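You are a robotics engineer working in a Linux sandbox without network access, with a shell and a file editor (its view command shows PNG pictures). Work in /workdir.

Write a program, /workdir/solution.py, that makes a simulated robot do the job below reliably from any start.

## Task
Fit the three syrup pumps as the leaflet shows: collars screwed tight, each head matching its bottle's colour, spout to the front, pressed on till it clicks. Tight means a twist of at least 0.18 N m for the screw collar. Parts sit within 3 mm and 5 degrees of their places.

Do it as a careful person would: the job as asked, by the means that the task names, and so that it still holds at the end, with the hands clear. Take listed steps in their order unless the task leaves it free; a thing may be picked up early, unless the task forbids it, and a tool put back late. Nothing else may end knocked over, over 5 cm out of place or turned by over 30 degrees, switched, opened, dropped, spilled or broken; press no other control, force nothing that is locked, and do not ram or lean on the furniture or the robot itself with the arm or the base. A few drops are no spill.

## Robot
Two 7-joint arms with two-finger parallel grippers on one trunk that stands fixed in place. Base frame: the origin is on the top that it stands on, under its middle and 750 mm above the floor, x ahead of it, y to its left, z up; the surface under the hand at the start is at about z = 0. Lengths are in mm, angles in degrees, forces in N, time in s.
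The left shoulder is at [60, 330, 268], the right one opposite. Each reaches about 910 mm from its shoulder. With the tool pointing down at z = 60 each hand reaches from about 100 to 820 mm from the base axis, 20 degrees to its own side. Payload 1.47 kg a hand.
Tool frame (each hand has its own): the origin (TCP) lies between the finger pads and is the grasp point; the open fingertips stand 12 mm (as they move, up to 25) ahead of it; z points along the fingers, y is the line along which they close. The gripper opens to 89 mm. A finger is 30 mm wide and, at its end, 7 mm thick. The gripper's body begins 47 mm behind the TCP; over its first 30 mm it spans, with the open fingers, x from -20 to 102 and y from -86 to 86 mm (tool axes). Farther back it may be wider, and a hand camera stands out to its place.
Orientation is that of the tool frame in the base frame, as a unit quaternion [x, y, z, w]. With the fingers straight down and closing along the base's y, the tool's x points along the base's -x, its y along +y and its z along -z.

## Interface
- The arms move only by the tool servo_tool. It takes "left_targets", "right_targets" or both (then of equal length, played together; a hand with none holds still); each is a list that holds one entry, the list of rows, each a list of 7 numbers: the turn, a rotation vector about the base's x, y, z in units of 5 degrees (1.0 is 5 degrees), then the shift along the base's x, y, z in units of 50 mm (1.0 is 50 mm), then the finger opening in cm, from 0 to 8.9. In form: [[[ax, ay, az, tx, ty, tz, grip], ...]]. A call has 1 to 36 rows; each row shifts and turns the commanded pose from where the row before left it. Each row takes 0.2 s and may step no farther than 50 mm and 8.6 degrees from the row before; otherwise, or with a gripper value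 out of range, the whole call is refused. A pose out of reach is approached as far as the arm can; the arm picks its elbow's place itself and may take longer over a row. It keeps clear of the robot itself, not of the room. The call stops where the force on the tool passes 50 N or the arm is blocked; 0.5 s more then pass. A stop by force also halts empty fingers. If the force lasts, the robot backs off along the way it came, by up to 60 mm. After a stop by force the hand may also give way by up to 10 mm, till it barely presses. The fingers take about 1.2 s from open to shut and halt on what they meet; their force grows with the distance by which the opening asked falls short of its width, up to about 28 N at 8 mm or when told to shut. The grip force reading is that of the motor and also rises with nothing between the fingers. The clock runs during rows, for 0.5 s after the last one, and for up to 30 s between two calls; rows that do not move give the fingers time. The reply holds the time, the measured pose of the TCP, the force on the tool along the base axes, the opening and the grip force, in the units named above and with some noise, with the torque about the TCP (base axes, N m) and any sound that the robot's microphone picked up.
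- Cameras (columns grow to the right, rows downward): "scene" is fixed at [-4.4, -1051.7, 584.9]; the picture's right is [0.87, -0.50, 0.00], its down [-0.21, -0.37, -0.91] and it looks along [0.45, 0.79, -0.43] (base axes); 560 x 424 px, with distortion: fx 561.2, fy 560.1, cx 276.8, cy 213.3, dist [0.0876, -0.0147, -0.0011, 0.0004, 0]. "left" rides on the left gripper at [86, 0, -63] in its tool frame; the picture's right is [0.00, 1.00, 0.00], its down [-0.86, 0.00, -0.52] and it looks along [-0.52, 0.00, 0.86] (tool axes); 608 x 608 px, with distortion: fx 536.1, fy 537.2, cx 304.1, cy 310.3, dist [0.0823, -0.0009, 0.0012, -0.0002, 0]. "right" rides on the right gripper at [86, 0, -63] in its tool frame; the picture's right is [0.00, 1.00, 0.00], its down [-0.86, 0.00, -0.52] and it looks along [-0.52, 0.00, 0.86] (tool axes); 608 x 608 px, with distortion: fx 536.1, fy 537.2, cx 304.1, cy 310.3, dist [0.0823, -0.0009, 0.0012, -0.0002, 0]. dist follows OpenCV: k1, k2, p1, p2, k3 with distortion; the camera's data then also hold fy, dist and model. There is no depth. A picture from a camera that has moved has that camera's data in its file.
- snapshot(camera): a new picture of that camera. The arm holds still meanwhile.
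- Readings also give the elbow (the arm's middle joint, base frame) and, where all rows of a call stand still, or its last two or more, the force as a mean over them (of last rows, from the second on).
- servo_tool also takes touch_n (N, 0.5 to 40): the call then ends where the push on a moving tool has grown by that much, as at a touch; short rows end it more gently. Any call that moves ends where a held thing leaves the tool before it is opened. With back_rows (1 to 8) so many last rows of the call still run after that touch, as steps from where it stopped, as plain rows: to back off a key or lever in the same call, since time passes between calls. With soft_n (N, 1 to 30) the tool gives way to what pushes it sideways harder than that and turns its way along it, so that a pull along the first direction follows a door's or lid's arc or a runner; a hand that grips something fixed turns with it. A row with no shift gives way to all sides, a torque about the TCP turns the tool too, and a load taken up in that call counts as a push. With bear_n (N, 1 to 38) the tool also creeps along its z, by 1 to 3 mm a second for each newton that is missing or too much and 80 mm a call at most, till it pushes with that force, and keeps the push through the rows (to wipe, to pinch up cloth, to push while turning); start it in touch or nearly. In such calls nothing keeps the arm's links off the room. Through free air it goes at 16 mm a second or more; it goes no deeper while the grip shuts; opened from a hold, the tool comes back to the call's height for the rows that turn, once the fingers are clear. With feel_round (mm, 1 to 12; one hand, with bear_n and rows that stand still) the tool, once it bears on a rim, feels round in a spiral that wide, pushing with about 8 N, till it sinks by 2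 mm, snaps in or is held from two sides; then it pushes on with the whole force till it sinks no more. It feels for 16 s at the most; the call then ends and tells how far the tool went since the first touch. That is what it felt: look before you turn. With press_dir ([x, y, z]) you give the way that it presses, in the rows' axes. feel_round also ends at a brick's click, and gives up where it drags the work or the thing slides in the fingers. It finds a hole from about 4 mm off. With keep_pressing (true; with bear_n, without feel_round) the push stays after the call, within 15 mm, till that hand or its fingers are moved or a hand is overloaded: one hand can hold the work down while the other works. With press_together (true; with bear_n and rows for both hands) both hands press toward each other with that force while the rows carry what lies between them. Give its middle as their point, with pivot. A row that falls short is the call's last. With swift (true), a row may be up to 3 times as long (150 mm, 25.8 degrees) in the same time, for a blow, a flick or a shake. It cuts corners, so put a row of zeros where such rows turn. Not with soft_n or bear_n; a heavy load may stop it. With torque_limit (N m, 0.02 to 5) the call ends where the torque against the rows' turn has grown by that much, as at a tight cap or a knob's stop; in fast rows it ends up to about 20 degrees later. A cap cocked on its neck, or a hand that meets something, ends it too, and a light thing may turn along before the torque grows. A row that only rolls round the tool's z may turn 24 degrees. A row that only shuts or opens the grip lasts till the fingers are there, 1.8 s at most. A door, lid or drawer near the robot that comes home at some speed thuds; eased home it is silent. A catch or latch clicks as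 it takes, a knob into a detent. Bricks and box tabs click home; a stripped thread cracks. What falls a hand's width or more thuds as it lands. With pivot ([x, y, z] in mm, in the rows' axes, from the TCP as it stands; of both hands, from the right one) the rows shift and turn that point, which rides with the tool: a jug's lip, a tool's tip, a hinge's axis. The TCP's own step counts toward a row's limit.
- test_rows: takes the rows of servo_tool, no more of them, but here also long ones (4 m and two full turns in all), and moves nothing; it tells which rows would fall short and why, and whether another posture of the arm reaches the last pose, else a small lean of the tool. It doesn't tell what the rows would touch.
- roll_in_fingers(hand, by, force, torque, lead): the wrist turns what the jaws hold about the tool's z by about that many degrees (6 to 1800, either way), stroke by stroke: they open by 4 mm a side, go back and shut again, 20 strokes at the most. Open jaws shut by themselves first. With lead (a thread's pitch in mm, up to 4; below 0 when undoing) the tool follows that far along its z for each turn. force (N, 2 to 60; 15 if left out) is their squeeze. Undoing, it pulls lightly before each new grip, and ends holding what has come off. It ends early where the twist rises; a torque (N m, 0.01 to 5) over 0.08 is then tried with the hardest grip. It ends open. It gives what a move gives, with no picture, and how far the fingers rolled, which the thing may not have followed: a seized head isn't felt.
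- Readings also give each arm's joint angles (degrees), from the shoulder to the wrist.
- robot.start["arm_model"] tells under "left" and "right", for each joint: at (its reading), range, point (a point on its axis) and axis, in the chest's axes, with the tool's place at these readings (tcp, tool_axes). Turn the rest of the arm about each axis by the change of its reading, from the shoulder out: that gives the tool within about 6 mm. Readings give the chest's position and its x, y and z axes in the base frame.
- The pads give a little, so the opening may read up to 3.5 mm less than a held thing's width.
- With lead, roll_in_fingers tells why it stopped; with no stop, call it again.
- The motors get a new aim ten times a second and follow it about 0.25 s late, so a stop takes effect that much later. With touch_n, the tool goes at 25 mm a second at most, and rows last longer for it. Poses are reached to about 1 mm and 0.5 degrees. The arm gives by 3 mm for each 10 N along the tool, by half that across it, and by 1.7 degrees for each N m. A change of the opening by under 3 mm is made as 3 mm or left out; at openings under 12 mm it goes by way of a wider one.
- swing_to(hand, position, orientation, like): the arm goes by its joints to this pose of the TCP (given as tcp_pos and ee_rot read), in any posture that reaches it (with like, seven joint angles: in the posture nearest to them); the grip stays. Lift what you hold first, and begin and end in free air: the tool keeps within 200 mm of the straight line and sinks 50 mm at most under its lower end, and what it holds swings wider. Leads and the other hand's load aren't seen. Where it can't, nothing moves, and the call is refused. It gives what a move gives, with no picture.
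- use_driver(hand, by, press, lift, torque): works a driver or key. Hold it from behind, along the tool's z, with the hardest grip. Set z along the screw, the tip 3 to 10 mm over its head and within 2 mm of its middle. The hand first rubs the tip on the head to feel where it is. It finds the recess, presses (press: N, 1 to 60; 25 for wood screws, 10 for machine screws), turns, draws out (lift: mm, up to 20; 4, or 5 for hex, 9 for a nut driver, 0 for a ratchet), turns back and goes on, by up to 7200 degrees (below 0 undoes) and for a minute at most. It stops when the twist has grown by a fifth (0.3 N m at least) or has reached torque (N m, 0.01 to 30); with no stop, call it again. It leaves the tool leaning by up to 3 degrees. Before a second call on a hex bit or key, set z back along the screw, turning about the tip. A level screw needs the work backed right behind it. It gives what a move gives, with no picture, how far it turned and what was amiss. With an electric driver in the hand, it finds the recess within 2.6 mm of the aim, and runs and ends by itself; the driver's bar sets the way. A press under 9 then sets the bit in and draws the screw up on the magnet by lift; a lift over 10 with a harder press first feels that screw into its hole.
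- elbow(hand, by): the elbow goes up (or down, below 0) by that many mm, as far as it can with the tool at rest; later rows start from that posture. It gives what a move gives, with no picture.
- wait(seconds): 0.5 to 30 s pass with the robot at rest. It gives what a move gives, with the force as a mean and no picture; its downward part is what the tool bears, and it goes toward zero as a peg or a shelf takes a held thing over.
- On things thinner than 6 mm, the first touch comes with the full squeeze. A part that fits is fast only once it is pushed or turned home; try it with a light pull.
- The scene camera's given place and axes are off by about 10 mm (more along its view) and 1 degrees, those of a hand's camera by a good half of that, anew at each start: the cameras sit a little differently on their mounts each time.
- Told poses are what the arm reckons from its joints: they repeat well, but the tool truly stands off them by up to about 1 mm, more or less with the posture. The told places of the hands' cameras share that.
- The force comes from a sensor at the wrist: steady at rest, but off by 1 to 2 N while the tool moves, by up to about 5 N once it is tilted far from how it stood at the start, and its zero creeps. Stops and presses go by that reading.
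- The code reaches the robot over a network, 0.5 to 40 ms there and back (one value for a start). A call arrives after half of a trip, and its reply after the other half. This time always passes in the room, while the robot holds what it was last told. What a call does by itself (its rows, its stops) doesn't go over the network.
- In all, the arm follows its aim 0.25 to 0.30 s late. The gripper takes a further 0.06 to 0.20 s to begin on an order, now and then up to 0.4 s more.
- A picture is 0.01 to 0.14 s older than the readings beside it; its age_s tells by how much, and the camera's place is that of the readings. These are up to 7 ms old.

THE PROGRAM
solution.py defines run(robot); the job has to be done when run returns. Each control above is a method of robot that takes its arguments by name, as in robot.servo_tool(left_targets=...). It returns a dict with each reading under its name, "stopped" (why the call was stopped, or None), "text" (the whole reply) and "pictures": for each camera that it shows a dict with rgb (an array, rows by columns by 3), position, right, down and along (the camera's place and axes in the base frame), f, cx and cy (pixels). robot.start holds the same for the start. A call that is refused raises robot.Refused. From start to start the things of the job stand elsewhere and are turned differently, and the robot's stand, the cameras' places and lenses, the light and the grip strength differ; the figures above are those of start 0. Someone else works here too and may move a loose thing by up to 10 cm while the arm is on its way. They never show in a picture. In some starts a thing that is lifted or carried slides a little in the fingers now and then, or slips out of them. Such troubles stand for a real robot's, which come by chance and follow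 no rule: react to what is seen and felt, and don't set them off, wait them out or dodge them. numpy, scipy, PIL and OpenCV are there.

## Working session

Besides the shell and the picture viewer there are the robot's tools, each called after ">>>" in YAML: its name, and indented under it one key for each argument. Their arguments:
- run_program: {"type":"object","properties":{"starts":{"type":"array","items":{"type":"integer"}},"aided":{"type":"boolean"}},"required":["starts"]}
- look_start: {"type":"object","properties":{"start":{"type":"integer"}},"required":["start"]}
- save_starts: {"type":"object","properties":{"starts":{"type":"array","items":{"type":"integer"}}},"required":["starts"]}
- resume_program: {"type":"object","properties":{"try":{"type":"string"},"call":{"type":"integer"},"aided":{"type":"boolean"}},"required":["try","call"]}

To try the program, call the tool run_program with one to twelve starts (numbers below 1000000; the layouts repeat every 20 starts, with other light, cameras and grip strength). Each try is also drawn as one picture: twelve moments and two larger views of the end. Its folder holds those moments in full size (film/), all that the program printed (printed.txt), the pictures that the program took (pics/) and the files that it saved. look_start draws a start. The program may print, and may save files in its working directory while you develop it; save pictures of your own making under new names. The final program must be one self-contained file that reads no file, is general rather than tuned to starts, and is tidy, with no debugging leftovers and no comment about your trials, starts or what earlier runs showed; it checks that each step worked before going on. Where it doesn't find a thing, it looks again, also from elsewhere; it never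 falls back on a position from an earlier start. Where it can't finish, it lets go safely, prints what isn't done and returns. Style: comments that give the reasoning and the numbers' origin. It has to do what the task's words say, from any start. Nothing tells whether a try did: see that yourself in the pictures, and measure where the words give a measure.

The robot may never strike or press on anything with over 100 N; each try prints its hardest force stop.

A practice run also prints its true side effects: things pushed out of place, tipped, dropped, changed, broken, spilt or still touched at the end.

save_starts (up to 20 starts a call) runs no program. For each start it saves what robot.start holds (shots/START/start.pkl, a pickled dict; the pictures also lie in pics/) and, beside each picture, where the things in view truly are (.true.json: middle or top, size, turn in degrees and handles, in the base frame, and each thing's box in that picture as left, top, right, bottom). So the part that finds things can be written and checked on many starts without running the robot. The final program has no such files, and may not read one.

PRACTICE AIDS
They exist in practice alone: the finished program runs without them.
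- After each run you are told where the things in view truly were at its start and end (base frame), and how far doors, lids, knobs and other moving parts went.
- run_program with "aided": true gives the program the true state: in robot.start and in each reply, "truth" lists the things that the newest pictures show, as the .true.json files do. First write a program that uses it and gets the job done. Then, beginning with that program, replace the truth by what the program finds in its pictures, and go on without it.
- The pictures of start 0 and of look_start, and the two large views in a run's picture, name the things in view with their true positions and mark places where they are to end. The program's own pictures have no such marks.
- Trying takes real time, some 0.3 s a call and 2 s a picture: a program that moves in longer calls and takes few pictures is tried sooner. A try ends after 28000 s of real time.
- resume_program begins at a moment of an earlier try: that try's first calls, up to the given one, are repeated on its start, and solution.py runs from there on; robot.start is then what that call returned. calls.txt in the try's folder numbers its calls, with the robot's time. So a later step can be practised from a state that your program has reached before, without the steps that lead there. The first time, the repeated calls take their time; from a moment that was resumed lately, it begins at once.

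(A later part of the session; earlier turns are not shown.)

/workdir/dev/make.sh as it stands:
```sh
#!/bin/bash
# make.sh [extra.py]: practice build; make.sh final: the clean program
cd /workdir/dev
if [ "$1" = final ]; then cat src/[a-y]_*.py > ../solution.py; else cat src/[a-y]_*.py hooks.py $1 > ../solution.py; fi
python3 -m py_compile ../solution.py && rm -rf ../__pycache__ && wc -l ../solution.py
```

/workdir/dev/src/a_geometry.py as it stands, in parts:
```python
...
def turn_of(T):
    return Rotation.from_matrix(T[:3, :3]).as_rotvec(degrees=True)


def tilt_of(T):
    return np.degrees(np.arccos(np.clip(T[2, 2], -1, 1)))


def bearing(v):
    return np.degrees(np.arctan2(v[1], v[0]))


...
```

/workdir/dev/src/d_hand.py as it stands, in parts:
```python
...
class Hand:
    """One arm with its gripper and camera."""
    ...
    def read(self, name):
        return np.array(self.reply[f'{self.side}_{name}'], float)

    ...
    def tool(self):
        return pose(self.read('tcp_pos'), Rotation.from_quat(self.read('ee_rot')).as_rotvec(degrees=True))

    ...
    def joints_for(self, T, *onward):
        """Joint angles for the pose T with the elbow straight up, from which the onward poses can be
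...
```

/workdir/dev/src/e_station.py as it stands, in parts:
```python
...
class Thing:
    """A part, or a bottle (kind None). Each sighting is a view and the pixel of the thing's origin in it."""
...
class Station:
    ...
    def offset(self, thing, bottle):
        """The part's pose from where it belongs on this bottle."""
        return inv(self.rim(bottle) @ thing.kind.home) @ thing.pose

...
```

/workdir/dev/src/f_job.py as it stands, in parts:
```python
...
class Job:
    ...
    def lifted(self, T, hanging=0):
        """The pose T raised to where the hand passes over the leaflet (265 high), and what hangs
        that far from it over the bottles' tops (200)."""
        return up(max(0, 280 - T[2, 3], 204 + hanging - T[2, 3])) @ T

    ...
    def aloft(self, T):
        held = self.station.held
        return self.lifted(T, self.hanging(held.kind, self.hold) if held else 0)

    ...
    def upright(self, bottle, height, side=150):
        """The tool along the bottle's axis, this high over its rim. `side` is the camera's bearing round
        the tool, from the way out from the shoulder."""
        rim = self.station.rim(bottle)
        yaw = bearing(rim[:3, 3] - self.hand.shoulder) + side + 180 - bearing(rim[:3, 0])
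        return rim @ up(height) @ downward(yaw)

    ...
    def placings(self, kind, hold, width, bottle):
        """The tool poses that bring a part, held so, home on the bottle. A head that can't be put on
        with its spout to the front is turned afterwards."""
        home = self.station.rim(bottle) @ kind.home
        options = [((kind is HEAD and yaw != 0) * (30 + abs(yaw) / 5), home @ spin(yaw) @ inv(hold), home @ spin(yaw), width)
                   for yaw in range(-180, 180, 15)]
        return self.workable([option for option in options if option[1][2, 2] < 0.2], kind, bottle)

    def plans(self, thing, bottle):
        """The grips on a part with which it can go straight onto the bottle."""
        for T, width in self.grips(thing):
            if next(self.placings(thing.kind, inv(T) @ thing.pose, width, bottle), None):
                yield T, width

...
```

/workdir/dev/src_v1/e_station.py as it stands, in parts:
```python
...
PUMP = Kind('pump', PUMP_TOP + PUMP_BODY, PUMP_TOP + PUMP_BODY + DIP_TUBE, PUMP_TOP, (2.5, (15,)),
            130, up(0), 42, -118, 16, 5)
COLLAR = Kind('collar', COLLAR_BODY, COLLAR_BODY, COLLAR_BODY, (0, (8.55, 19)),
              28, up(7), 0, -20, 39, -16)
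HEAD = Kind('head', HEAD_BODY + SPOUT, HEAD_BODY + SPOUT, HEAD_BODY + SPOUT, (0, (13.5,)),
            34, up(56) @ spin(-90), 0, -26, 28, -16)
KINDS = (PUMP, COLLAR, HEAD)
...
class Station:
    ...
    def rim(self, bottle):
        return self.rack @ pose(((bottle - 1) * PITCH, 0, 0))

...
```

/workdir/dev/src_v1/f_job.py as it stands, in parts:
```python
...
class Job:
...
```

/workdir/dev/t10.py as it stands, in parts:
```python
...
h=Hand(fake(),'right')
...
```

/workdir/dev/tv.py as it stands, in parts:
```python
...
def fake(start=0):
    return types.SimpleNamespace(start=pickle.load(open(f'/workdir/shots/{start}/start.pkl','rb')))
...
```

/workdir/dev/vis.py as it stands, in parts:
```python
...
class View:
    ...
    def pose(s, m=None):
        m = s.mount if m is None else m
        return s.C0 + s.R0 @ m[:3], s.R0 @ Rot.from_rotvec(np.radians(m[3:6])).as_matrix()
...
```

```bash
cd /workdir/dev; cat src/f_job.py
```

```text
# ---------------------------------------------------------------- the job

SPOTS = ((320, -340), (320, -120), (320, 100), (480, -80))      # these views cover the board
MORE_SPOTS = ((200, -500), (430, -440), (210, -120), (220, 120), (460, 180), (500, -240))
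LEANS = (0, 12, -12, 24, -24, 40, -40, 55, -55, 70, -70, 90, -90, 125, -125)
PLAY = 18       # how much wider than a part the fingers open round it
BACK = 65       # how far the hand stands back from a part before and after a grip
ATTEMPTS = 8


class Job:
    def __init__(self, robot):
        self.hand, self.idle = Hand(robot, 'right'), Hand(robot, 'left')
        self.station = Station()
        self.hold = None        # the held part's pose in the tool's frame
        self.width = 0          # and its width between the pads
        self.tried = []         # the tool poses that were planned for the part now due

    # ------------------------------------------------------------ getting about

    def lifted(self, T, hanging=0):
        """The pose T raised to where the hand passes over the leaflet (265 high), and what hangs
        that far from it over the bottles' tops (200)."""
        return up(max(0, 280 - T[2, 3], 204 + hanging - T[2, 3])) @ T

    def hanging(self, kind, hold):
        return norm(carry(hold, kind.surface), axis=1).max()

    def aloft(self, T):
        held = self.station.held
        return self.lifted(T, self.hanging(held.kind, self.hold) if held else 0)

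    def rise(self):
        T = self.aloft(self.hand.aim)
        if T[2, 3] > self.hand.aim[2, 3] + 2:
            self.hand.go(T)

    def travel(self, T):
        self.rise()
        self.hand.swing(self.aloft(T))
        if self.hand.aim[2, 3] > T[2, 3] + 1:
            self.hand.go(T, careful=True)

    def upright(self, bottle, height, side=150):
        """The tool along the bottle's axis, this high over its rim. `side` is the camera's bearing round
        the tool, from the way out from the shoulder."""
        rim = self.station.rim(bottle)
        yaw = bearing(rim[:3, 3] - self.hand.shoulder) + side + 180 - bearing(rim[:3, 0])
        return rim @ up(height) @ downward(yaw)

    # ------------------------------------------------------------ planning

    def workable(self, options, kind, *without):
        """Of (cost, tool pose, part's pose, width) options, yield the tool poses and widths that have
        room and are in reach, the best first."""
        obstacles, ranked = self.station.obstacles(*without), []
        for cost, T, part, width in options:
            points = hand_points(width + PLAY)
            gap = min(room(carry(end, points), obstacles) for end in (T, T @ up(-BACK)))
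            tries = sum(norm(T[:3, 3] - other[:3, 3]) < 15 and norm(turn_of(inv(T) @ other)) < 25 for other in self.tried)
            if gap > 3 and tries < 2:
                # The leaflet leans behind the parts, so camera and wrist had better be on the robot's side.
                cost += max(0, 20 - gap) + 10 * tries + 1.5 * T[0, 0] - 5 * T[0, 2]
                ranked.append((cost, T, inv(T) @ part, width))
        for _, T, hold, width in sorted(ranked, key=lambda option: option[0]):
            back = T @ up(-BACK)
            if all(self.hand.joints_for(*way) is not None
                   for way in ((self.lifted(T, self.hanging(kind, hold)), T), (self.lifted(back), back, T))):
                yield T, width

    def over_floor(self, T, width, kind, part):
        """Whether the hand stays over what the part stands on: the board, or the table beside it."""
        floor = BOARD if carry(part, kind.surface)[:, 2].min() > BOARD / 2 else 0
        return carry(T, hand_points(width))[:, 2].min() > floor + 1.5

    def grips(self, thing):
        """The pads close level on the part's sides. Leaning the hand from the part's axis gains reach
        close to the arm's base, room beside the rack, and a hold on a part that has fallen over."""
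        kind, options = thing.kind, []
        upward = bearing(thing.pose[2]) if 10 < tilt_of(thing.pose) < 170 else 0
        for (rank, (height, width)), yaw, lean in itertools.product(enumerate(kind.grips), range(0, 360, 20), LEANS):
            turn = downward(upward + yaw, lean)
            if abs((thing.pose @ turn)[2, 1]) > 0.2 or (thing.pose @ turn)[2, 2] > -0.55:
                continue
            for depth in (6, 3, 0, -2):     # how far the fingertips reach past that point of the axis
                T = thing.pose @ up(height) @ turn @ up(depth - fingertip(width))
                x, y, z = carry(inv(T) @ thing.pose, kind.surface).T
                in_the_way = (abs(x) < 16.5) & (abs(y) > width / 2 + 1) & (z < fingertip(width) + 1.5) | (z < -38)
                if not in_the_way.any() and self.over_floor(T, width, kind, thing.pose):
                    # A spout that points at the camera hides the stem from it.
                    cost = 0.3 * abs(lean) + 5 * rank - 0.5 * depth + 4 * (kind is HEAD and upward + yaw == 180)
                    options.append((cost, T, thing.pose, width))
                    break
        return self.workable(options, kind, thing)

    def placings(self, kind, hold, width, bottle):
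        """The tool poses that bring a part, held so, home on the bottle. A head that can't be put on
        with its spout to the front is turned afterwards."""
        home = self.station.rim(bottle) @ kind.home
        options = [((kind is HEAD and yaw != 0) * (30 + abs(yaw) / 5), home @ spin(yaw) @ inv(hold), home @ spin(yaw), width)
                   for yaw in range(-180, 180, 15)]
        return self.workable([option for option in options if option[1][2, 2] < 0.2], kind, bottle)

    def plans(self, thing, bottle):
        """The grips on a part with which it can go straight onto the bottle."""
        for T, width in self.grips(thing):
            if next(self.placings(thing.kind, inv(T) @ thing.pose, width, bottle), None):
                yield T, width

    # ------------------------------------------------------------ looking

    def look(self, T):
        self.travel(T)
        view = self.hand.snapshot()
        if self.station.held:
            view.blot_out(self.station.held.kind.whole, view.tool @ self.hold)
        return view

    def look_down(self, spot):
        """A picture of this spot from nearly straight above, as a list that is empty if it is out of reach."""
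        turn = downward(bearing(spot - self.hand.shoulder[:2]) + 180, -20) @ pose(turn=turn_of(self.hand.mount))
        for distance in (470, 400):
            T = pose((*spot, 0)) @ turn @ up(-distance) @ inv(self.hand.mount)
            if self.hand.joints_for(self.aloft(T)) is not None:
                return [self.look(self.aloft(T))]
        return []

    def look_round(self, bottle, sides):
        return [self.look(self.aloft(self.upright(bottle, 140, side))) for side in sides]

    def survey(self):
        """Find the rack and all loose parts anew, looking from more places while anything is missing."""
        station, hand, more = self.station, self.hand, list(MORE_SPOTS)
        if not station.held:
            hand.set_grip(89)
        views = [view for spot in SPOTS for view in self.look_down(spot)]
        while not station.find_rack(views):
            if not more:
                raise Trouble('the rack is nowhere to be seen')
            views += self.look_down(more.pop())
        # Turning the tool on the spot shows exactly where its axis runs in the camera's picture.
        close_views = self.look_round(1, (-120, 0, 120))
        views += close_views
        if not hand.calibrated:
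            station.calibrate(hand, views)
            if station.calibrate(hand, views) > 1.5:
                hand.mount = hand.told_mount
                raise Trouble('the pictures do not agree on where things are')
            hand.calibrated = True
            station.find_rack(views)
        station.track_rack(close_views)
        station.find_parts(views, close_views)
        if any(map(station.missing, KINDS)) and not station.held:
            views += [view for spot in more for view in self.look_down(spot)]
            station.find_parts(views, close_views)

    def examine(self, kind, bottle):
        """Look at the part on a bottle from two sides."""
        views = self.look_round(bottle, (-120, 120))
        self.station.track_rack(views)
        thing = self.station.spot_fitted(kind, bottle, views)
        if not (thing and self.station.sits_on(thing, bottle)):
            raise Trouble(f'the {kind.name} does not sit on its bottle')
        return thing

    def check_hold(self):
        """See how the part lies in the fingers now; it may have slid or pivoted between the pads.
        Returns the view, for whatever else it shows."""
        kind, view = self.station.held.kind, self.hand.snapshot()
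        square = spin(bearing(inv(self.hold)[:3, 1]) - 90)      # turns the part's y to the closing line
        for scale in (1, 3):
            T, support = locate(placed(kind.whole, inv(square)), view.tool @ self.hold @ square, [view],
                                (2 * scale, 0.7, 3 * scale, 0.4, 3 * scale, 3 * scale * (kind is HEAD)))
            if support > SEEN:
                break
        if support < 0.45 or abs(self.hand.opening - self.width) > 4:
            raise Trouble(f'the {kind.name} is not as it was in the fingers')
        self.hold = inv(view.tool) @ T @ inv(square)
        view.blot_out(kind.whole, view.tool @ self.hold)
        return view

    # ------------------------------------------------------------ handling

    def take(self, thing, T, width):
        """Close the fingers on a part, with the tool at about T. Returns the force reading before that."""
        hand, kind, grip = self.hand, thing.kind, inv(thing.pose) @ T
        self.tried.append(T)
        self.rise()
        hand.set_grip(width + PLAY)
        self.travel(T @ up(-BACK))
        views = []
        for _ in range(2):      # from a little way off, and again with the fingers round it
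            views.append(hand.snapshot())
            shape = kind.waiting if kind is PUMP else kind.whole
            thing.pose, support = locate(shape, thing.pose, views, leeway_of(kind, thing.pose, 3, 0.7, 1, 4))
            if support < 0.5:
                raise Trouble(f'the {kind.name} is not where it was')
            hand.go(thing.pose @ grip, careful=True)
        zero = hand.force
        hand.set_grip(0)
        self.width, self.hold = width, inv(hand.tool) @ thing.pose
        if abs(hand.opening - width) > 3:
            self.release()
            raise Trouble(f'the fingers did not close on the {kind.name}')
        return zero

    def pick(self, thing, T, width):
        self.take(thing, T, width)
        self.station.loose.remove(thing)
        self.station.held = thing
        self.hand.go(up(60) @ self.hand.aim, careful=True)
        self.check_hold()

    def release(self):
        self.hand.set_grip(self.width + PLAY)
        self.station.held = None
        self.hand.go(self.hand.tool @ up(-BACK), careful=True)

    def set_down(self, part):
        """Put the held part down at this pose."""
        self.travel(up(5) @ part @ inv(self.hold))
        self.hand.move(up(-15) @ self.hand.aim, touch_n=3)
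        self.release()

    def relax(self, zero):
        """Take the load off the tool, so that nothing springs when the fingers open."""
        for _ in range(8):
            load = self.hand.force - zero
            if norm(load * (1, 1, 0.5)) < 1.2:
                break
            self.hand.move(pose(load * (0.11, 0.11, 0.3)) @ self.hand.aim, rest=3)

    def press(self, axis, zero, force):
        """Push along -axis in short steps till a click or this force. The arm gives about 1 mm for
        every 2 to 3 N, and bends sideways too, so each step also yields to the side load."""
        hand = self.hand
        for _ in range(25):
            load = hand.force - zero
            along = load @ axis
            step = 0.13 * (load - along * axis) - min(2, (force + 1 - along) / 3) * axis
            if 'snap' in hand.heard or along > force or hand.move(pose(step) @ hand.aim, rest=3):
                break

    def line_up(self, bottle):
        """Bring the held part to just over the bottle. Returns the pose that it is to go down to."""
        hand, station, kind = self.hand, self.station, self.station.held.kind
        T, _ = next(self.placings(kind, self.hold, self.width, bottle), (None, None))
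        if T is None:
            self.set_down(station.held.pose)
            raise Trouble(f'the {kind.name} cannot be brought to its bottle in this grip')
        self.tried.append(T)
        seat = inv(station.rim(bottle)) @ T @ self.hold
        top = 0 if kind is PUMP else PUMP.surface[:, 2].max()
        meets = top - kind.surface[:, 2].min() - kind.home[2, 3]        # the first possible contact, over home
        self.travel(station.rim(bottle) @ seat @ up(meets + 60) @ inv(self.hold))
        for gap in (32, 4):     # the part hides what lies less than about 30 mm under it
            view = self.check_hold()
            station.track_rack([view])
            rim = refine(stack(station.fitted[bottle]), station.rim(bottle), [view], (1, 1, 0.4, 0.3, 0.3, 0))[0]
            T = rim @ seat @ up(meets + gap) @ inv(self.hold)
            hand.go(T, careful=True)
        hand.settle(T)
        return rim @ seat

    def put_on(self, bottle):
        """Lower the held part onto the bottle till it bears, and let go."""
        hand, kind = self.hand, self.station.held.kind
        home = self.line_up(bottle)
        axis, zero = home[:3, 2], hand.force

        def height():
            return (inv(home) @ hand.tool @ self.hold)[2, 3]

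        hand.heard = ''
        hand.move(pose(-axis * (height() + 2)) @ hand.aim, touch_n=4)
        # A pump's cone and a collar round the stem find their own way; a head's socket is 14 mm deep.
        if height() > {PUMP: 30, COLLAR: 30, HEAD: 12}[kind]:
            raise Trouble(f'the {kind.name} met something on its way down')
        if kind is HEAD:        # far enough onto the stem to stay there
            self.press(axis, zero, 15)
        self.relax(zero)
        self.release()

    # ------------------------------------------------------------ the leaflet's steps

    def seat_pump(self, bottle):
        """A pump only has to rest on the neck."""
        self.examine(PUMP, bottle)

    def screw(self, collar, bottle, by):
        """Roll a collar on or off; it takes three turns. Returns whether the twist rose to the full."""
        hand, (height, self.width) = self.hand, COLLAR.grips[0]
        height += COLLAR.home[2, 3] + self.station.offset(collar, bottle)[2, 3] - 6 + fingertip(self.width)
        hand.set_grip(self.width + PLAY)
        self.travel(self.upright(bottle, height))
        hand.settle(self.upright(bottle, height))
        try:
            return any(hand.roll(by) for _ in range(3 if by > 0 else 1))
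        finally:
            self.release()

    def tighten_collar(self, bottle):
        tight = self.screw(self.examine(COLLAR, bottle), bottle, 720)
        collar = self.examine(COLLAR, bottle)
        if tight and self.station.offset(collar, bottle)[2, 3] > 2.5:
            self.screw(collar, bottle, -1260)
            raise Trouble('the collar jammed before it was down')
        if not tight:
            raise Trouble('the collar did not come tight')

    def turn_head(self, head, bottle, angle):
        hand = self.hand
        turns = [head.pose @ spin(share * angle) @ inv(head.pose) for share in (0, 0.5, 1)]
        for T, width in self.grips(head):
            if hand.joints_for(self.lifted(T), *(turn @ T for turn in turns)) is not None:
                zero = self.take(head, T, width)
                try:
                    self.relax(zero)
                    hand.go(head.pose @ spin(angle) @ inv(head.pose) @ hand.aim)
                    self.relax(zero)
                finally:
                    self.release()
                return
        raise Trouble('the head cannot be gripped to turn it')

    def click_head(self, head, bottle):
        """The pads slip at 29 N and a head may need up to 45, so the shut fingertips press on its top."""
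        hand, axis = self.hand, self.station.rim(bottle)[:3, 2]
        hand.set_grip(0)
        over = self.upright(bottle, HEAD.home[2, 3] + self.station.offset(head, bottle)[2, 3] + fingertip(0) + 5)
        self.travel(over)
        zero = hand.force
        hand.move(over @ up(10), touch_n=3)
        self.press(axis, zero, 46)
        hand.move(over, rest=1)
        self.rise()
        hand.set_grip(60)

    def fasten_head(self, bottle):
        for _ in range(7):
            head = self.examine(HEAD, bottle)
            off = self.station.offset(head, bottle)
            if abs(bearing(off[:3, 0])) > 2.5:
                self.turn_head(head, bottle, np.clip(-bearing(off[:3, 0]), -70, 70))
            elif off[2, 3] > 2:
                self.click_head(head, bottle)
            else:
                return
        raise Trouble('the head does not go home')

    def deliver(self, kind, bottle):
        station = self.station
        things = [t for t in station.loose if t.kind is kind and t.colour in (None, bottle)]
        if any(station.sits_on(thing, bottle) for thing in things):
            return
        if not station.held:
            plan = next(((thing, *grip) for thing in things for grip in self.plans(thing, bottle)), None)
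            if not plan:
                raise Trouble(f'no {kind.name} is seen where the hand can take it')
            self.pick(*plan)
        self.put_on(bottle)

    def recover(self):
        """After any trouble, look at everything again, unless a part is still held and the rack known."""
        station = self.station
        if station.held and self.hand.opening < self.width - 4:
            station.held = None
        if not station.held or station.rack is None:
            self.survey()

    def fit(self, kind, bottle):
        station, self.tried = self.station, []
        fasten = {PUMP: self.seat_pump, COLLAR: self.tighten_collar, HEAD: self.fasten_head}[kind]
        for attempt in range(ATTEMPTS):
            try:
                if attempt or station.rack is None:
                    self.recover()
                self.deliver(kind, bottle)
                fasten(bottle)
                station.loose = [t for t in station.loose if not (t.kind is kind and station.sits_on(t, bottle))]
                station.fitted[bottle] += 1
                return
            except Trouble as trouble:
                print(f'{COLOURS[bottle].capitalize()} bottle: {trouble}.')
        if station.held:
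            self.set_down(station.held.pose)

    def work(self):
        self.idle.swing(pose((250, 545, 400)) @ downward(180))      # out of the working arm's way
        for number, kind in enumerate(KINDS):
            for bottle in range(3):
                if self.station.fitted[bottle] == number:
                    self.fit(kind, bottle)
        self.rise()


def run(robot):
    job = Job(robot)
    try:
        job.work()
    except Trouble as trouble:
        print(f'Stopped: {trouble}.')
    for colour, count in zip(COLOURS, job.station.fitted):
        if count < 3:
            print(f'Not done on the {colour} bottle: {", ".join(kind.name for kind in KINDS[count:])}.')
```

```bash
cd /workdir/dev; cat hooks.py; echo ------; cat tv.py; echo ------; cat lay.py; echo -----; cat mont.py; ls ../runs | tail -20; ls ../runs/013_start1; ls ../shots/0
```

```text
# ================= practice-only hooks (not in the final program) =================
import pickle, time, traceback, functools
np.set_printoptions(precision=2, suppress=True, linewidth=200)
_run = run
_T0 = time.time()
_clock = [0]
def _log(*a): print(f'[{_clock[0]:6.1f}|{time.time()-_T0:5.0f}]', *a, flush=True)
def _P(T): return f'{T[:3,3]} {turn_of(T)}' if T is not None else 'None'
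class _Rec:
    def __init__(s, r):
        s.r = r; s.start = r.start; s.Refused = r.Refused; s.log = [('start', {}, s.strip(r.start))]; s.pic = 0; s.n = 0
    def strip(s, rep):
        rep = dict(rep)
        if rep.get('pictures'):
            rep['pictures'] = {k: {**v, 'rgb': cv2.imencode('.png', v['rgb'])[1]} for k, v in rep['pictures'].items()}
        return rep
    def __getattr__(s, name):
        def call(**kw):
            try: rep = getattr(s.r, name)(**kw)
            except s.Refused as e:
                s.log.append((name, kw, str(e))); _log('REFUSED', name, e); raise
            s.n += 1
            s.log.append((name, kw, s.strip(rep))); _clock[0] = rep.get('clock', _clock[0])
            if name == 'snapshot':
                s.pic += 1; _log(f'  pic {s.pic} (call {s.n})')
                if 'truth' in rep and VERBOSE: _log('     truth', [(t['name'][-6:], t['centre'], t['yaw'], t['tilt']) for t in rep['truth']])
            if name == 'test_rows' and 'short' in rep['text']: _log('  test_rows', rep['text'])
            if rep.get('heard') or rep.get('stopped') or name == 'roll_in_fingers':
                _log(f'  call {s.n}', name, 'heard', rep.get('heard'), 'stopped', rep.get('stopped'), rep.get('right_tcp_pos'), rep.get('right_contact_force'), 'w', rep.get('right_gripper_width'), rep.get('fingers rolled', ''), rep.get('strokes', ''))
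            return rep
        return call
VERBOSE = False
def _wrap(cls, name, show):
    if not hasattr(cls, name): return
    f = getattr(cls, name)
    @functools.wraps(f)
    def g(self, *a, **k):
        r = f(self, *a, **k); show(self, r, *a); return r
    setattr(cls, name, g)
def _show_station(S):
    _log('rack', _P(S.rack))
    for x in S.loose: _log('    ', x.kind.name, x.colour, _P(x.pose), round(x.support, 2), len(x.sightings))
_wrap(Job, 'survey', lambda j, r, *a: _show_station(j.station))
_wrap(Station, 'calibrate', lambda s, r, h: _log('calibrate', round(r, 2), _P(inv(h.told_mount) @ h.mount), len(s.landmarks)))
_wrap(Job, 'inspect', lambda j, r, kind, b, *a: _log('inspect', kind.name, b, _P(r)))
_wrap(Job, 'lower', lambda j, r, *a: _log('lower: left', round(r, 2), 'F', j.hand.force))
_wrap(Job, 'press', lambda j, r, *a: _log('press:', r, j.hand.tool[:3, 3], 'F', j.hand.force))
_wrap(Job, 'pick', lambda j, r, kind, b: _log('PICKED', kind.name, b, 'at', _P(j.held.pose), 'w', j.hand.opening, j.hand.read('grip_force'), 'tool z', j.hand.tool[:3, 2], j.hand.read('joint angles')))
_wrap(Job, 'bring', lambda j, r, b: _log('brought', _P(r), 'off', _P(inv(r) @ j.hand.tool @ j.hold)))
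_locate = locate
def locate(shape, T, views, leeway, cover=()):
    r = _locate(shape, T, views, leeway, cover)
    import sys
    _log(f'    locate[{sys._getframe(1).f_code.co_name}]', 'moved', _P(inv(T) @ r[0]), 'support', round(r[1], 2))
    if 'SHOW' in globals(): SHOW(sys._getframe(1).f_code.co_name, shape, r[0], views, cover)
    return r
_move = Hand.move
def _m(self, T, rest=0, **o):
    r = _move(self, T, rest, **o)
    if rest == 3: _log('      step', self.tool[:3, 3], 'F', self.force, 'M', self.read('moment'), self.reply.get('heard') or '')
    return r
Hand.move = _m
def run(robot):
    rec = _Rec(robot)
    try: _run(rec)
    except Exception: print(traceback.format_exc())
    _log('END')
    if 'REPLAY' not in globals(): pickle.dump(rec.log, open('replay.pkl', 'wb'))
------
import sys,pickle,json,glob,os,time,types
sys.path.insert(0,'/workdir/dev')
exec(''.join(open(f).read() for f in sorted(glob.glob('/workdir/dev/src/[a-y]_*.py'))))
from vis import draw,save
np.set_printoptions(precision=2,suppress=True,linewidth=200)
def fake(start=0):
    return types.SimpleNamespace(start=pickle.load(open(f'/workdir/shots/{start}/start.pkl','rb')))
def snap(f,hand):
    d=pickle.load(open(f,'rb')); hand.reply=d['last']; return View(list(d['snap']['pictures'].values())[0],hand)
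def over(v,shape,T,cover=(),gain=1.3):
    P,n=v.edges(shape,T,cover); uv=v.project(carry(T,P)); g,c=v.nearest_edges(uv,n,1.5); ok=(c>.2)&(abs(g)<1.1)
    return draw(v,[(uv[ok],(0,255,0)),(uv[~ok],(255,0,255))],gain=gain)
------
import json,pickle,numpy as np,cv2,glob
def things(s):
    T={}
    for f in sorted(glob.glob(f'/workdir/shots/{s}/pics/*.true.json')):
        for t in json.load(open(f))['things']:
            T[(t['name'],tuple(t['centre']))]=t
    return list(T.values())
if __name__=='__main__':
    ims=[]
    for s in range(20):
        im=np.full((420,460,3),255,np.uint8); k=0.4
        P=lambda p:(int(200-(p[1])*k-20),int(400-p[0]*k*1.0-40))
        st=pickle.load(open(f'/workdir/shots/{s}/start.pkl','rb'))
        for t in things(s):
            c=np.array(t['centre'][:2]); a=np.radians(t['yaw']); u=np.array([np.cos(a),np.sin(a)]); v=np.array([-u[1],u[0]])
            q=[c+i*u*t['size'][0]/2+j*v*t['size'][1]/2 for i,j in((1,1),(1,-1),(-1,-1),(-1,1))]
            col={'syrup rack':(0,0,255),'leaflet':(0,150,0),'pump head':(0,160,220)}.get(t['name'],(0,0,0))
            cv2.polylines(im,[np.array([P(x) for x in q])],True,col,1)
            if t['name']=='syrup rack': cv2.arrowedLine(im,P(c),P(c-v*80),col,1)
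            if t['name']=='pump head': cv2.circle(im,P(c+v*19),5,col,-1)
        for y in(330,-330): cv2.circle(im,P((60,y)),25,(128,128,128),1)
        for sd in('left','right'): cv2.circle(im,P(st[sd+'_tcp_pos']),4,(255,0,0),-1)
        cv2.putText(im,str(s),(5,20),0,.7,(0,0,0),2); ims.append(im[60:400])
        print(s,st['left_tcp_pos'],st['right_tcp_pos'],st['chest position'],st['left_joint angles'],st['right_joint angles'])
    cv2.imwrite('/workdir/dev/m.png',np.vstack([np.hstack(ims[i:i+4]) for i in range(0,20,4)]))
-----
import sys,pickle,glob
from PIL import Image,ImageDraw
def mont(files,out,cols=3,scale=1):
    ims=[]
    for f in files:
        if f.endswith('.pkl'):
            d=pickle.load(open(f,'rb')); p=list(d['snap']['pictures'].values())[0]; im=Image.fromarray(p['rgb'])
        else: im=Image.open(f).convert('RGB')
        if scale!=1: im=im.resize((int(im.width*scale),int(im.height*scale)),Image.LANCZOS)
        ImageDraw.Draw(im).text((4,4),f.split('/')[-1],fill=(255,255,0)); ims.append(im)
    w=max(i.width for i in ims);h=max(i.height for i in ims)
    M=Image.new('RGB',(w*cols,h*((len(ims)+cols-1)//cols)))
    for i,im in enumerate(ims): M.paste(im,((i%cols)*w,(i//cols)*h))
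    M.save(out)
if __name__=='__main__':
    mont(sys.argv[4:],sys.argv[1],int(sys.argv[2]),float(sys.argv[3]))
002_start4
003_start0
004_start0
005_start0
006_start0
007_start8
008_start8
009_start8
010_start8
011_start8
012_start8
013_start1
013_start12
013_start16
013_start9
calls.txt
film
film.png
pics
printed.txt
replay.pkl
solution.py
pics
start.pkl
```

```bash
cd /workdir/dev; cat > hooks.py <<'EOF'


# ================= practice-only hooks (not in the final program) =================
import pickle, time, traceback, functools, sys
np.set_printoptions(precision=2, suppress=True, linewidth=200)
_run = run
_T0 = time.time()
_clock = [0]
_truth = [None]
def _log(*a): print(f'[{_clock[0]:6.1f}|{time.time()-_T0:5.0f}]', *a, flush=True)
def _P(T): return f'{T[:3,3]} {turn_of(T)}' if T is not None else 'None'
class _Rec:
    def __init__(s, r):
        s.r = r; s.start = r.start; s.Refused = r.Refused; s.log = [('start', {}, s.strip(r.start))]; s.pic = 0; s.n = 0
    def strip(s, rep):
        rep = dict(rep)
        if rep.get('pictures'):
            rep['pictures'] = {k: {**v, 'rgb': cv2.imencode('.png', v['rgb'])[1]} for k, v in rep['pictures'].items()}
        return rep
    def __getattr__(s, name):
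        def call(**kw):
            try: rep = getattr(s.r, name)(**kw)
            except s.Refused as e:
                s.log.append((name, kw, str(e))); _log('REFUSED', name, e); raise
            s.n += 1
            s.log.append((name, kw, s.strip(rep))); _clock[0] = rep.get('clock', _clock[0])
            if name == 'snapshot':
                s.pic += 1; _log(f'    pic {s.pic} (call {s.n})')
                if 'truth' in rep: _truth[0] = rep['truth']
            if name == 'test_rows' and 'short' in rep['text']: _log('  test_rows', rep['text'])
            if rep.get('heard') or rep.get('stopped') or name == 'roll_in_fingers':
                _log(f'  call {s.n}', name, 'heard', rep.get('heard'), 'stopped', str(rep.get('stopped'))[:60], rep.get('right_tcp_pos'), rep.get('right_contact_force'), 'w', rep.get('right_gripper_width'), rep.get('fingers rolled', ''), rep.get('strokes', ''))
            return rep
        return call
def _wrap(cls, name, show):
    if not hasattr(cls, name): print('no hook for', name); return
    f = getattr(cls, name)
    @functools.wraps(f)
    def g(self, *a, **k):
        r = f(self, *a, **k); show(self, r, *a); return r
    setattr(cls, name, g)
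def _near(at, word):
    ts = [t for t in (_truth[0] or []) if word(t['name'])]
    if not ts: return ''
    t = min(ts, key=lambda t: norm(np.subtract(t['centre'], at)))
    return f"| true {t['centre']} yaw {t['yaw']} tilt {t['tilt']}"
_WORD = {'pump': lambda n: 'pump' in n and 'head' not in n and 'holder' not in n, 'collar': lambda n: 'collar' in n, 'head': lambda n: 'head' in n}
def _T(x): return f"{x.kind.name} {x.colour} {x.pose[:3,3]} tilt {tilt_of(x.pose):.1f} yaw {bearing(x.pose[:3,0]):.1f} s {x.support:.2f} n {len(x.sightings)}"
def _show_station(S):
    _log('SURVEY rack', _P(S.rack), 'fitted', S.fitted)
    for x in S.loose: _log('    ', _T(x))
_wrap(Job, 'survey', lambda j, r, *a: _show_station(j.station))
_wrap(Station, 'calibrate', lambda s, r, h, v: _log('calibrate', round(r, 2), _P(inv(h.told_mount) @ h.mount)))
_wrap(Job, 'examine', lambda j, r, kind, b: _log('EXAMINE', kind.name, b, 'off', _P(j.station.offset(r, b)), round(r.support, 2), 'rack yaw %.1f' % bearing(j.station.rack[:3, 0]), _near(r.pose[:3, 3], _WORD[kind.name])))
_wrap(Job, 'press', lambda j, r, axis, zero, f: _log('press:', f, j.hand.tool[:3, 3], 'F', j.hand.force - zero, j.hand.heard))
_wrap(Job, 'pick', lambda j, r, thing, T, w: _log('PICKED', _T(thing), 'w', j.hand.opening, 'tool z', j.hand.tool[:3, 2], j.hand.read('joint angles')))
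_wrap(Job, 'line_up', lambda j, r, b: _log('lined up', b, 'off', _P(inv(r) @ j.hand.tool @ j.hold), 'tool z', j.hand.tool[:3, 2]))
_wrap(Job, 'turn_head', lambda j, r, h, b, a: _log('TURNED', b, round(a, 1)))
_wrap(Job, 'set_down', lambda j, r, p: _log('SET DOWN', _P(p)))
_locate = locate
def locate(shape, T, views, leeway, cover=()):
    r = _locate(shape, T, views, leeway, cover)
    _log(f'    locate[{sys._getframe(1).f_code.co_name}]', 'moved', _P(inv(T) @ r[0]), 'support', round(r[1], 2))
    if 'SHOW' in globals(): SHOW(sys._getframe(1).f_code.co_name, shape, r[0], views, cover)
    return r
_move = Hand.move
def _m(self, T, rest=0, **o):
    r = _move(self, T, rest, **o)
    if rest == 3: _log('      step', self.tool[:3, 3], 'F', self.force, 'M', self.read('moment'), self.reply.get('heard') or '')
    return r
Hand.move = _m
def run(robot):
    rec = _Rec(robot)
    try: _run(rec)
    except Exception: print(traceback.format_exc())
    _log('END')
    if 'REPLAY' not in globals(): pickle.dump(rec.log, open('replay.pkl', 'wb'))
EOF
./make.sh; cat t10.py; cat ../shots/0/pics/*right*.true.json | head -60; cat vis.py
```

```text
1231 ../solution.py
exec(open('/workdir/dev/tv.py').read().replace("[a-y]_*","[a-d]_*"))
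h=Hand(fake(),'right')
for at in ((420,-100,175),(330,-100,175),(520,-20,175),(420,-100,290),(330,-240,20),(240,-100,20),(450,50,20)):
    print(at)
    for lean in (0,-40,-55,-70,-90,55):
        row=''
        for yaw in range(-180,180,30):
            j=h.joints_for(pose(at)@downward(yaw,lean))
            row+='     --     ' if j is None else f'{j[2]:4.0f}{j[4]:4.0f}{j[5]:4.0f}'
            row+='|'
        print(f'{lean:4}',row)
{"time_s": 0.0, "things": [{"name": "syrup rack", "centre": [373.0, -121.0, 76.0], "size": [284.0, 94.0, 135.0], "yaw": -100.0, "tilt": 0, "foot_top_z": [8.0, 143.0], "box": [447, -10, 624, 168]}, {"name": "syrup pump", "centre": [271.0, 80.0, 92.0], "size": [30.0, 30.0, 160.0], "yaw": -90.0, "tilt": 0, "foot_top_z": [12.0, 172.0]}, {"name": "syrup pump", "centre": [341.0, 80.0, 92.0], "size": [30.0, 30.0, 160.0], "yaw": -90.0, "tilt": 0, "foot_top_z": [12.0, 172.0]}, {"name": "syrup pump", "centre": [411.0, 81.0, 92.0], "size": [30.0, 30.0, 160.0], "yaw": -90.0, "tilt": 0, "foot_top_z": [12.0, 172.0]}, {"name": "screw collar", "centre": [246.0, -70.0, 18.0], "size": [39.0, 39.0, 20.0], "yaw": -90.0, "tilt": 0, "foot_top_z": [8.0, 28.0]}, {"name": "pump head", "centre": [333.0, -392.0, 21.0], "size": [28.0, 66.0, 26.0], "yaw": -50.0, "tilt": 0, "foot_top_z": [8.0, 34.0], "box": [268, 9, 334, 93]}, {"name": "screw collar", "centre": [247.0, -150.0, 18.0], "size": [39.0, 39.0, 20.0], "yaw": -90.0, "tilt": 0, "foot_top_z": [8.0, 28.0]}, {"name": "pump head", "centre": [233.0, -364.0, 21.0], "size": [28.0, 66.0, 26.0], "yaw": -125.0, "tilt": 0, "foot_top_z": [8.0, 34.0]}, {"name": "screw collar", "centre": [261.0, -277.0, 18.0], "size": [39.0, 39.0, 20.0], "yaw": 38.0, "tilt": 0, "foot_top_z": [8.0, 28.0]}, {"name": "pump head", "centre": [423.0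, -390.0, 21.0], "size": [28.0, 66.0, 26.0], "yaw": -30.0, "tilt": 0, "foot_top_z": [8.0, 34.0], "box": [266, 149, 338, 202]}, {"name": "pump holder", "centre": [341.0, 81.0, 36.0], "size": [70.0, 210.0, 56.0], "yaw": -90.0, "tilt": 0, "foot_top_z": [8.0, 64.0]}, {"name": "leaflet", "centre": [585.0, -470.0, 133.0], "size": [420.0, 193.0, 265.0], "yaw": -90.0, "tilt": 0, "foot_top_z": [0.0, 265.0], "box": [-16, 232, 505, 616]}, {"name": "short blue board", "centre": [322.0, -150.0, 4.0], "size": [600.0, 300.0, 8.0], "yaw": -90.0, "tilt": 0, "foot_top_z": [0.0, 8.0], "box": [220, -10, 624, 219]}]}import pickle, json, glob
import numpy as np, cv2
from scipy.spatial.transform import Rotation as Rot
from scipy.optimize import least_squares
from scipy.ndimage import map_coordinates

def unit(v): return v / np.linalg.norm(v, axis=-1, keepdims=True)

class View:
    def __init__(s, pic, mount):
        s.rgb = pic['rgb']; s.mount = mount
        s.img = cv2.GaussianBlur(s.rgb.astype(np.float32), (0, 0), 0.7)
        s.C0 = np.array(pic['position'], float)
        s.R0 = Rot.from_matrix(np.array([pic['right'], pic['down'], pic['along']]).T).as_matrix()
        s.f = np.array([pic['f'], pic['fy']]); s.c = np.array([pic['cx'], pic['cy']]); s.d = np.array(pic['dist'], float)
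    def pose(s, m=None):
        m = s.mount if m is None else m
        return s.C0 + s.R0 @ m[:3], s.R0 @ Rot.from_rotvec(np.radians(m[3:6])).as_matrix()
    def project(s, X, m=None):
        C, R = s.pose(m)
        Y = (X - C) @ R
        z = np.maximum(Y[..., 2], 1.0)
        x, y = Y[..., 0] / z, Y[..., 1] / z
        k1, k2, p1, p2, k3 = s.d
        r2 = np.minimum(x * x + y * y, 4); k = 1 + r2 * (k1 + r2 * (k2 + r2 * k3))
        return np.stack([x * k + 2 * p1 * x * y + p2 * (r2 + 2 * x * x), y * k + p1 * (r2 + 2 * y * y) + 2 * p2 * x * y], -1) * s.f + s.c
    def ray(s, uv):
        K = np.array([[s.f[0], 0, s.c[0]], [0, s.f[1], s.c[1]], [0, 0, 1]])
        x = cv2.undistortPoints(np.array(uv, float).reshape(-1, 1, 2), K, s.d).reshape(-1, 2)
        return unit(np.c_[x, np.ones(len(x))]) @ s.pose()[1].T
    def hit(s, uv, z):
        C = s.pose()[0]; d = s.ray(uv)
        return C + d * ((z - C[2]) / d[:, 2])[:, None]
    def sample(s, uv):
        sh = uv.shape[:-1]
        return np.stack([map_coordinates(s.img[..., c], [uv[..., 1].ravel(), uv[..., 0].ravel()], order=1, mode='nearest') for c in range(3)], -1).reshape(*sh, 3)

def load_snap(f, mount):
    d = pickle.load(open(f, 'rb')); return View(list(d['snap']['pictures'].values())[0], mount)
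def load_png(f, mount):
    from PIL import Image
    p = json.load(open(f[:-4] + '.json')); p['rgb'] = np.array(Image.open(f).convert('RGB')); return View(p, mount)
def draw(v, curves, box=None, zoom=4, gain=1.0):
    if box is None:
        a = np.vstack([c for c, _ in curves]); lo = a.min(0) - 10; hi = a.max(0) + 10; c = (lo + hi) / 2; h = (hi - lo).max() / 2
        zoom = 600 / (2 * h); box = (c[0] - h, c[1] - h, c[0] + h, c[1] + h)
    M = np.array([[zoom, 0, -box[0] * zoom], [0, zoom, -box[1] * zoom]])
    im = cv2.warpAffine(np.clip(v.rgb * gain, 0, 255).astype(np.uint8), M, (int(round((box[2] - box[0]) * zoom)), int(round((box[3] - box[1]) * zoom))), flags=cv2.INTER_CUBIC)
    for c, col in curves:
        for p in (c - box[:2]) * zoom: cv2.circle(im, (int(p[0] * 16), int(p[1] * 16)), 16, col, -1, cv2.LINE_AA, 4)
    return im
def save(ims, f, cols=3):
    h = max(i.shape[0] for i in ims); w = max(i.shape[1] for i in ims)
    M = np.zeros((h * ((len(ims) + cols - 1) // cols), w * cols, 3), np.uint8)
    for k, i in enumerate(ims): M[k // cols * h:k // cols * h + i.shape[0], k % cols * w:k % cols * w + i.shape[1]] = i
    cv2.imwrite(f, M[..., ::-1])
def ring(c, r, n=72):
    a = np.arange(n) * 2 * np.pi / n
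    return np.array(c) + r * np.c_[np.cos(a), np.sin(a), 0 * a]
```

```bash
cd /workdir/dev; cat > t11.py <<'EOF'
exec(open('/workdir/dev/tv.py').read())
import lay
def setup(s):
    job=Job(fake(s)); S=job.station; heads=0
    for t in lay.things(s):
        c=np.array(t['centre'],float)
        if t['name']=='syrup rack': S.rack=pose((c[0],c[1],143),(0,0,t['yaw']))
        if t['name']=='syrup pump': S.loose.append(Thing(PUMP,None,pose((c[0],c[1],130)))); S.places[PUMP].append(c[:2])
        if t['name']=='screw collar': S.loose.append(Thing(COLLAR,None,pose((c[0],c[1],28))))
        if t['name']=='pump head':
            T=pose((c[0],c[1],34),(0,0,t['yaw']-90))@pose((-0,0,0)); S.loose.append(Thing(HEAD,heads,T)); heads+=1
    return job
if __name__=='__main__':
  for s in map(int,sys.argv[1:]):
    job=setup(s); S=job.station; print('start',s,len(S.loose),S.rack[:3,3],bearing(S.rack[:3,0]))
    for kind in KINDS:
        for b in range(3):
            t0=time.time(); job.tried=[]
            things=[t for t in S.loose if t.kind is kind and t.colour in (None,b)]
            plan=next(((thing,*g) for thing in things for g in job.plans(thing,b)),None)
            if not plan: print('  ',kind.name,b,'NO PLAN',[t.pose[:3,3] for t in things]); S.fitted[b]+=1; continue
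            th,T,w=plan; P,_=next(job.placings(kind,inv(T)@th.pose,w,b))
            S.loose.remove(th); 
            off=inv(S.rim(b)@kind.home)@P@inv(T)@th.pose
            S.fitted[b]+=1
            print(f'   {kind.name:6} {b} at {th.pose[:3,3]} lean {180-tilt_of(T):.0f} cam {bearing(T[:3,0]):.0f} w {w} tcp z {T[2,3]:.1f} -> cam {bearing(P[:3,0]):.0f} yawoff {bearing(off[:3,0]):.0f}  {time.time()-t0:.1f}s',
              [job.hand.joints_for(job.aloft(job.upright(b,140,sd))) is not None for sd in (-120,0,120)], job.hand.joints_for(job.lifted(job.upright(b,20)),job.upright(b,20)) is not None)
EOF
python3 t11.py 0 1 2 3 2>&1 | cut -c1-200
```

```text
start 0 9 [ 373. -121.  143.] -100.0
   pump   0 at [271.  80. 130.] lean 0 cam 180 w 16 tcp z 160.0 -> cam -175 yawoff 105  4.1s [True, True, True] True
   pump   1 at [341.  80. 130.] lean 0 cam 180 w 16 tcp z 160.0 -> cam -175 yawoff 105  3.8s [True, True, True] True
   pump   2 at [411.  81. 130.] lean 0 cam -160 w 16 tcp z 160.0 -> cam 175 yawoff 75  3.7s [True, True, True] True
   collar 0 at [246. -70.  28.] lean 0 cam 140 w 39 tcp z 36.0 -> cam -155 yawoff 165  2.1s [True, True, True] True
   collar 1 at [ 247. -150.   28.] lean 0 cam 180 w 39 tcp z 36.0 -> cam 140 yawoff 60  2.0s [True, True, True] True
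   collar 2 at [ 261. -277.   28.] lean 40 cam 100 w 39 tcp z 37.9 -> cam -15 yawoff -15  2.3s [True, True, True] True
   head   0 at [ 333. -392.   34.] lean 0 cam -160 w 28 tcp z 42.8 -> cam 150 yawoff -0  1.2s [True, True, True] True
   head   1 at [ 233. -364.   34.] lean 24 cam 125 w 28 tcp z 41.1 -> cam 150 yawoff -0  1.3s [True, True, True] True
   head   2 at [ 423. -390.   34.] lean 0 cam -140 w 28 tcp z 42.8 -> cam 150 yawoff -0  1.2s [True, True, True] True
start 1 8 [ 420. -102.  143.] 87.0
   pump   0 at [337. 132. 130.] lean 0 cam 180 w 16 tcp z 160.0 -> cam 177 yawoff -90  3.8s [True, True, True] True
   pump   1 at [407. 130. 130.] lean 0 cam 180 w 16 tcp z 160.0 -> cam 177 yawoff -90  3.7s [True, True, True] True
   pump 2 NO PLAN []
   collar 0 at [253. -15.  28.] lean 0 cam -160 w 39 tcp z 36.0 -> cam 137 yawoff -150  2.0s [True, True, True] True
   collar 1 at [235. -95.  28.] lean 0 cam 140 w 39 tcp z 36.0 -> cam 137 yawoff -90  2.0s [True, True, True] True
   collar 2 at [ 233. -175.   28.] lean 12 cam 120 w 39 tcp z 38.5 -> cam 177 yawoff -30  2.3s [True, True, True] True
   head   0 at [ 303. -328.   34.] lean 0 cam -142 w 28 tcp z 42.8 -> cam 17 yawoff 0  1.3s [True, True, True] True
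   head   1 at [ 214. -308.   34.] lean 24 cam -37 w 28 tcp z 41.1 -> cam 177 yawoff 0  1.3s [True, True, True] True
   head   2 at [ 403. -341.   34.] lean 0 cam -142 w 28 tcp z 42.8 -> cam -23 yawoff 0  1.3s [True, True, True] True
start 2 9 [393. -13. 143.] 76.0
   pump   0 at [271. 225. 130.] lean 0 cam 180 w 16 tcp z 160.0 -> cam -179 yawoff -75  4.6s [True, True, True] True
   pump   1 at [341. 224. 130.] lean 0 cam 180 w 16 tcp z 160.0 -> cam -179 yawoff -75  4.0s [True, True, True] True
   pump   2 at [411. 224. 130.] lean 12 cam 180 w 16 tcp z 162.5 -> cam -179 yawoff -75  4.2s [True, True, True] True
   collar 0 at [245.  75.  28.] lean 0 cam -160 w 39 tcp z 36.0 -> cam -174 yawoff -90  2.1s [True, True, True] True
   collar 1 at [238. -56.  28.] lean 0 cam 120 w 39 tcp z 36.0 -> cam -164 yawoff 0  2.1s [True, True, True] True
   collar 2 at [ 233. -125.   28.] lean 0 cam 180 w 39 tcp z 36.0 -> cam -164 yawoff -60  2.0s [True, True, True] True
   head   0 at [ 319. -237.   34.] lean 0 cam -140 w 28 tcp z 42.8 -> cam 6 yawoff 0  1.2s [True, True, True] True
   head   1 at [ 229. -219.   34.] lean 12 cam 165 w 28 tcp z 42.4 -> cam 6 yawoff 0  1.4s [True, True, True] True
   head   2 at [ 419. -247.   34.] lean 0 cam -100 w 28 tcp z 42.8 -> cam 6 yawoff 0  1.3s [True, True, True] True
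start 3 9 [376. -50. 143.] -91.0
   pump   0 at [265. 182. 130.] lean 0 cam 180 w 16 tcp z 160.0 -> cam 179 yawoff 90  4.6s [True, True, True] True
   pump   1 at [335. 181. 130.] lean 0 cam 180 w 16 tcp z 160.0 -> cam 179 yawoff 90  4.0s [True, True, True] True
   pump   2 at [405. 180. 130.] lean 0 cam 180 w 16 tcp z 160.0 -> cam 179 yawoff 90  3.7s [True, True, True] True
   collar 0 at [237.  33.  28.] lean 0 cam -140 w 39 tcp z 36.0 -> cam 144 yawoff 15  2.1s [True, True, True] True
   collar 1 at [236. -47.  28.] lean 0 cam 120 w 39 tcp z 36.0 -> cam 149 yawoff 120  2.2s [True, True, True] True
   collar 2 at [ 236. -110.   28.] lean 0 cam 180 w 39 tcp z 36.0 -> cam 149 yawoff 60  2.0s [True, True, True] True
   head   0 at [ 307. -280.   34.] lean 0 cam -141 w 28 tcp z 42.8 -> cam -161 yawoff 0  1.2s [True, True, True] True
   head   1 at [ 217. -261.   34.] lean 24 cam -36 w 28 tcp z 41.1 -> cam -1 yawoff -0  1.4s [True, True, True] True
   head   2 at [ 407. -292.   34.] lean 0 cam -141 w 28 tcp z 42.8 -> cam 159 yawoff -0  1.3s [True, True, True] True
```

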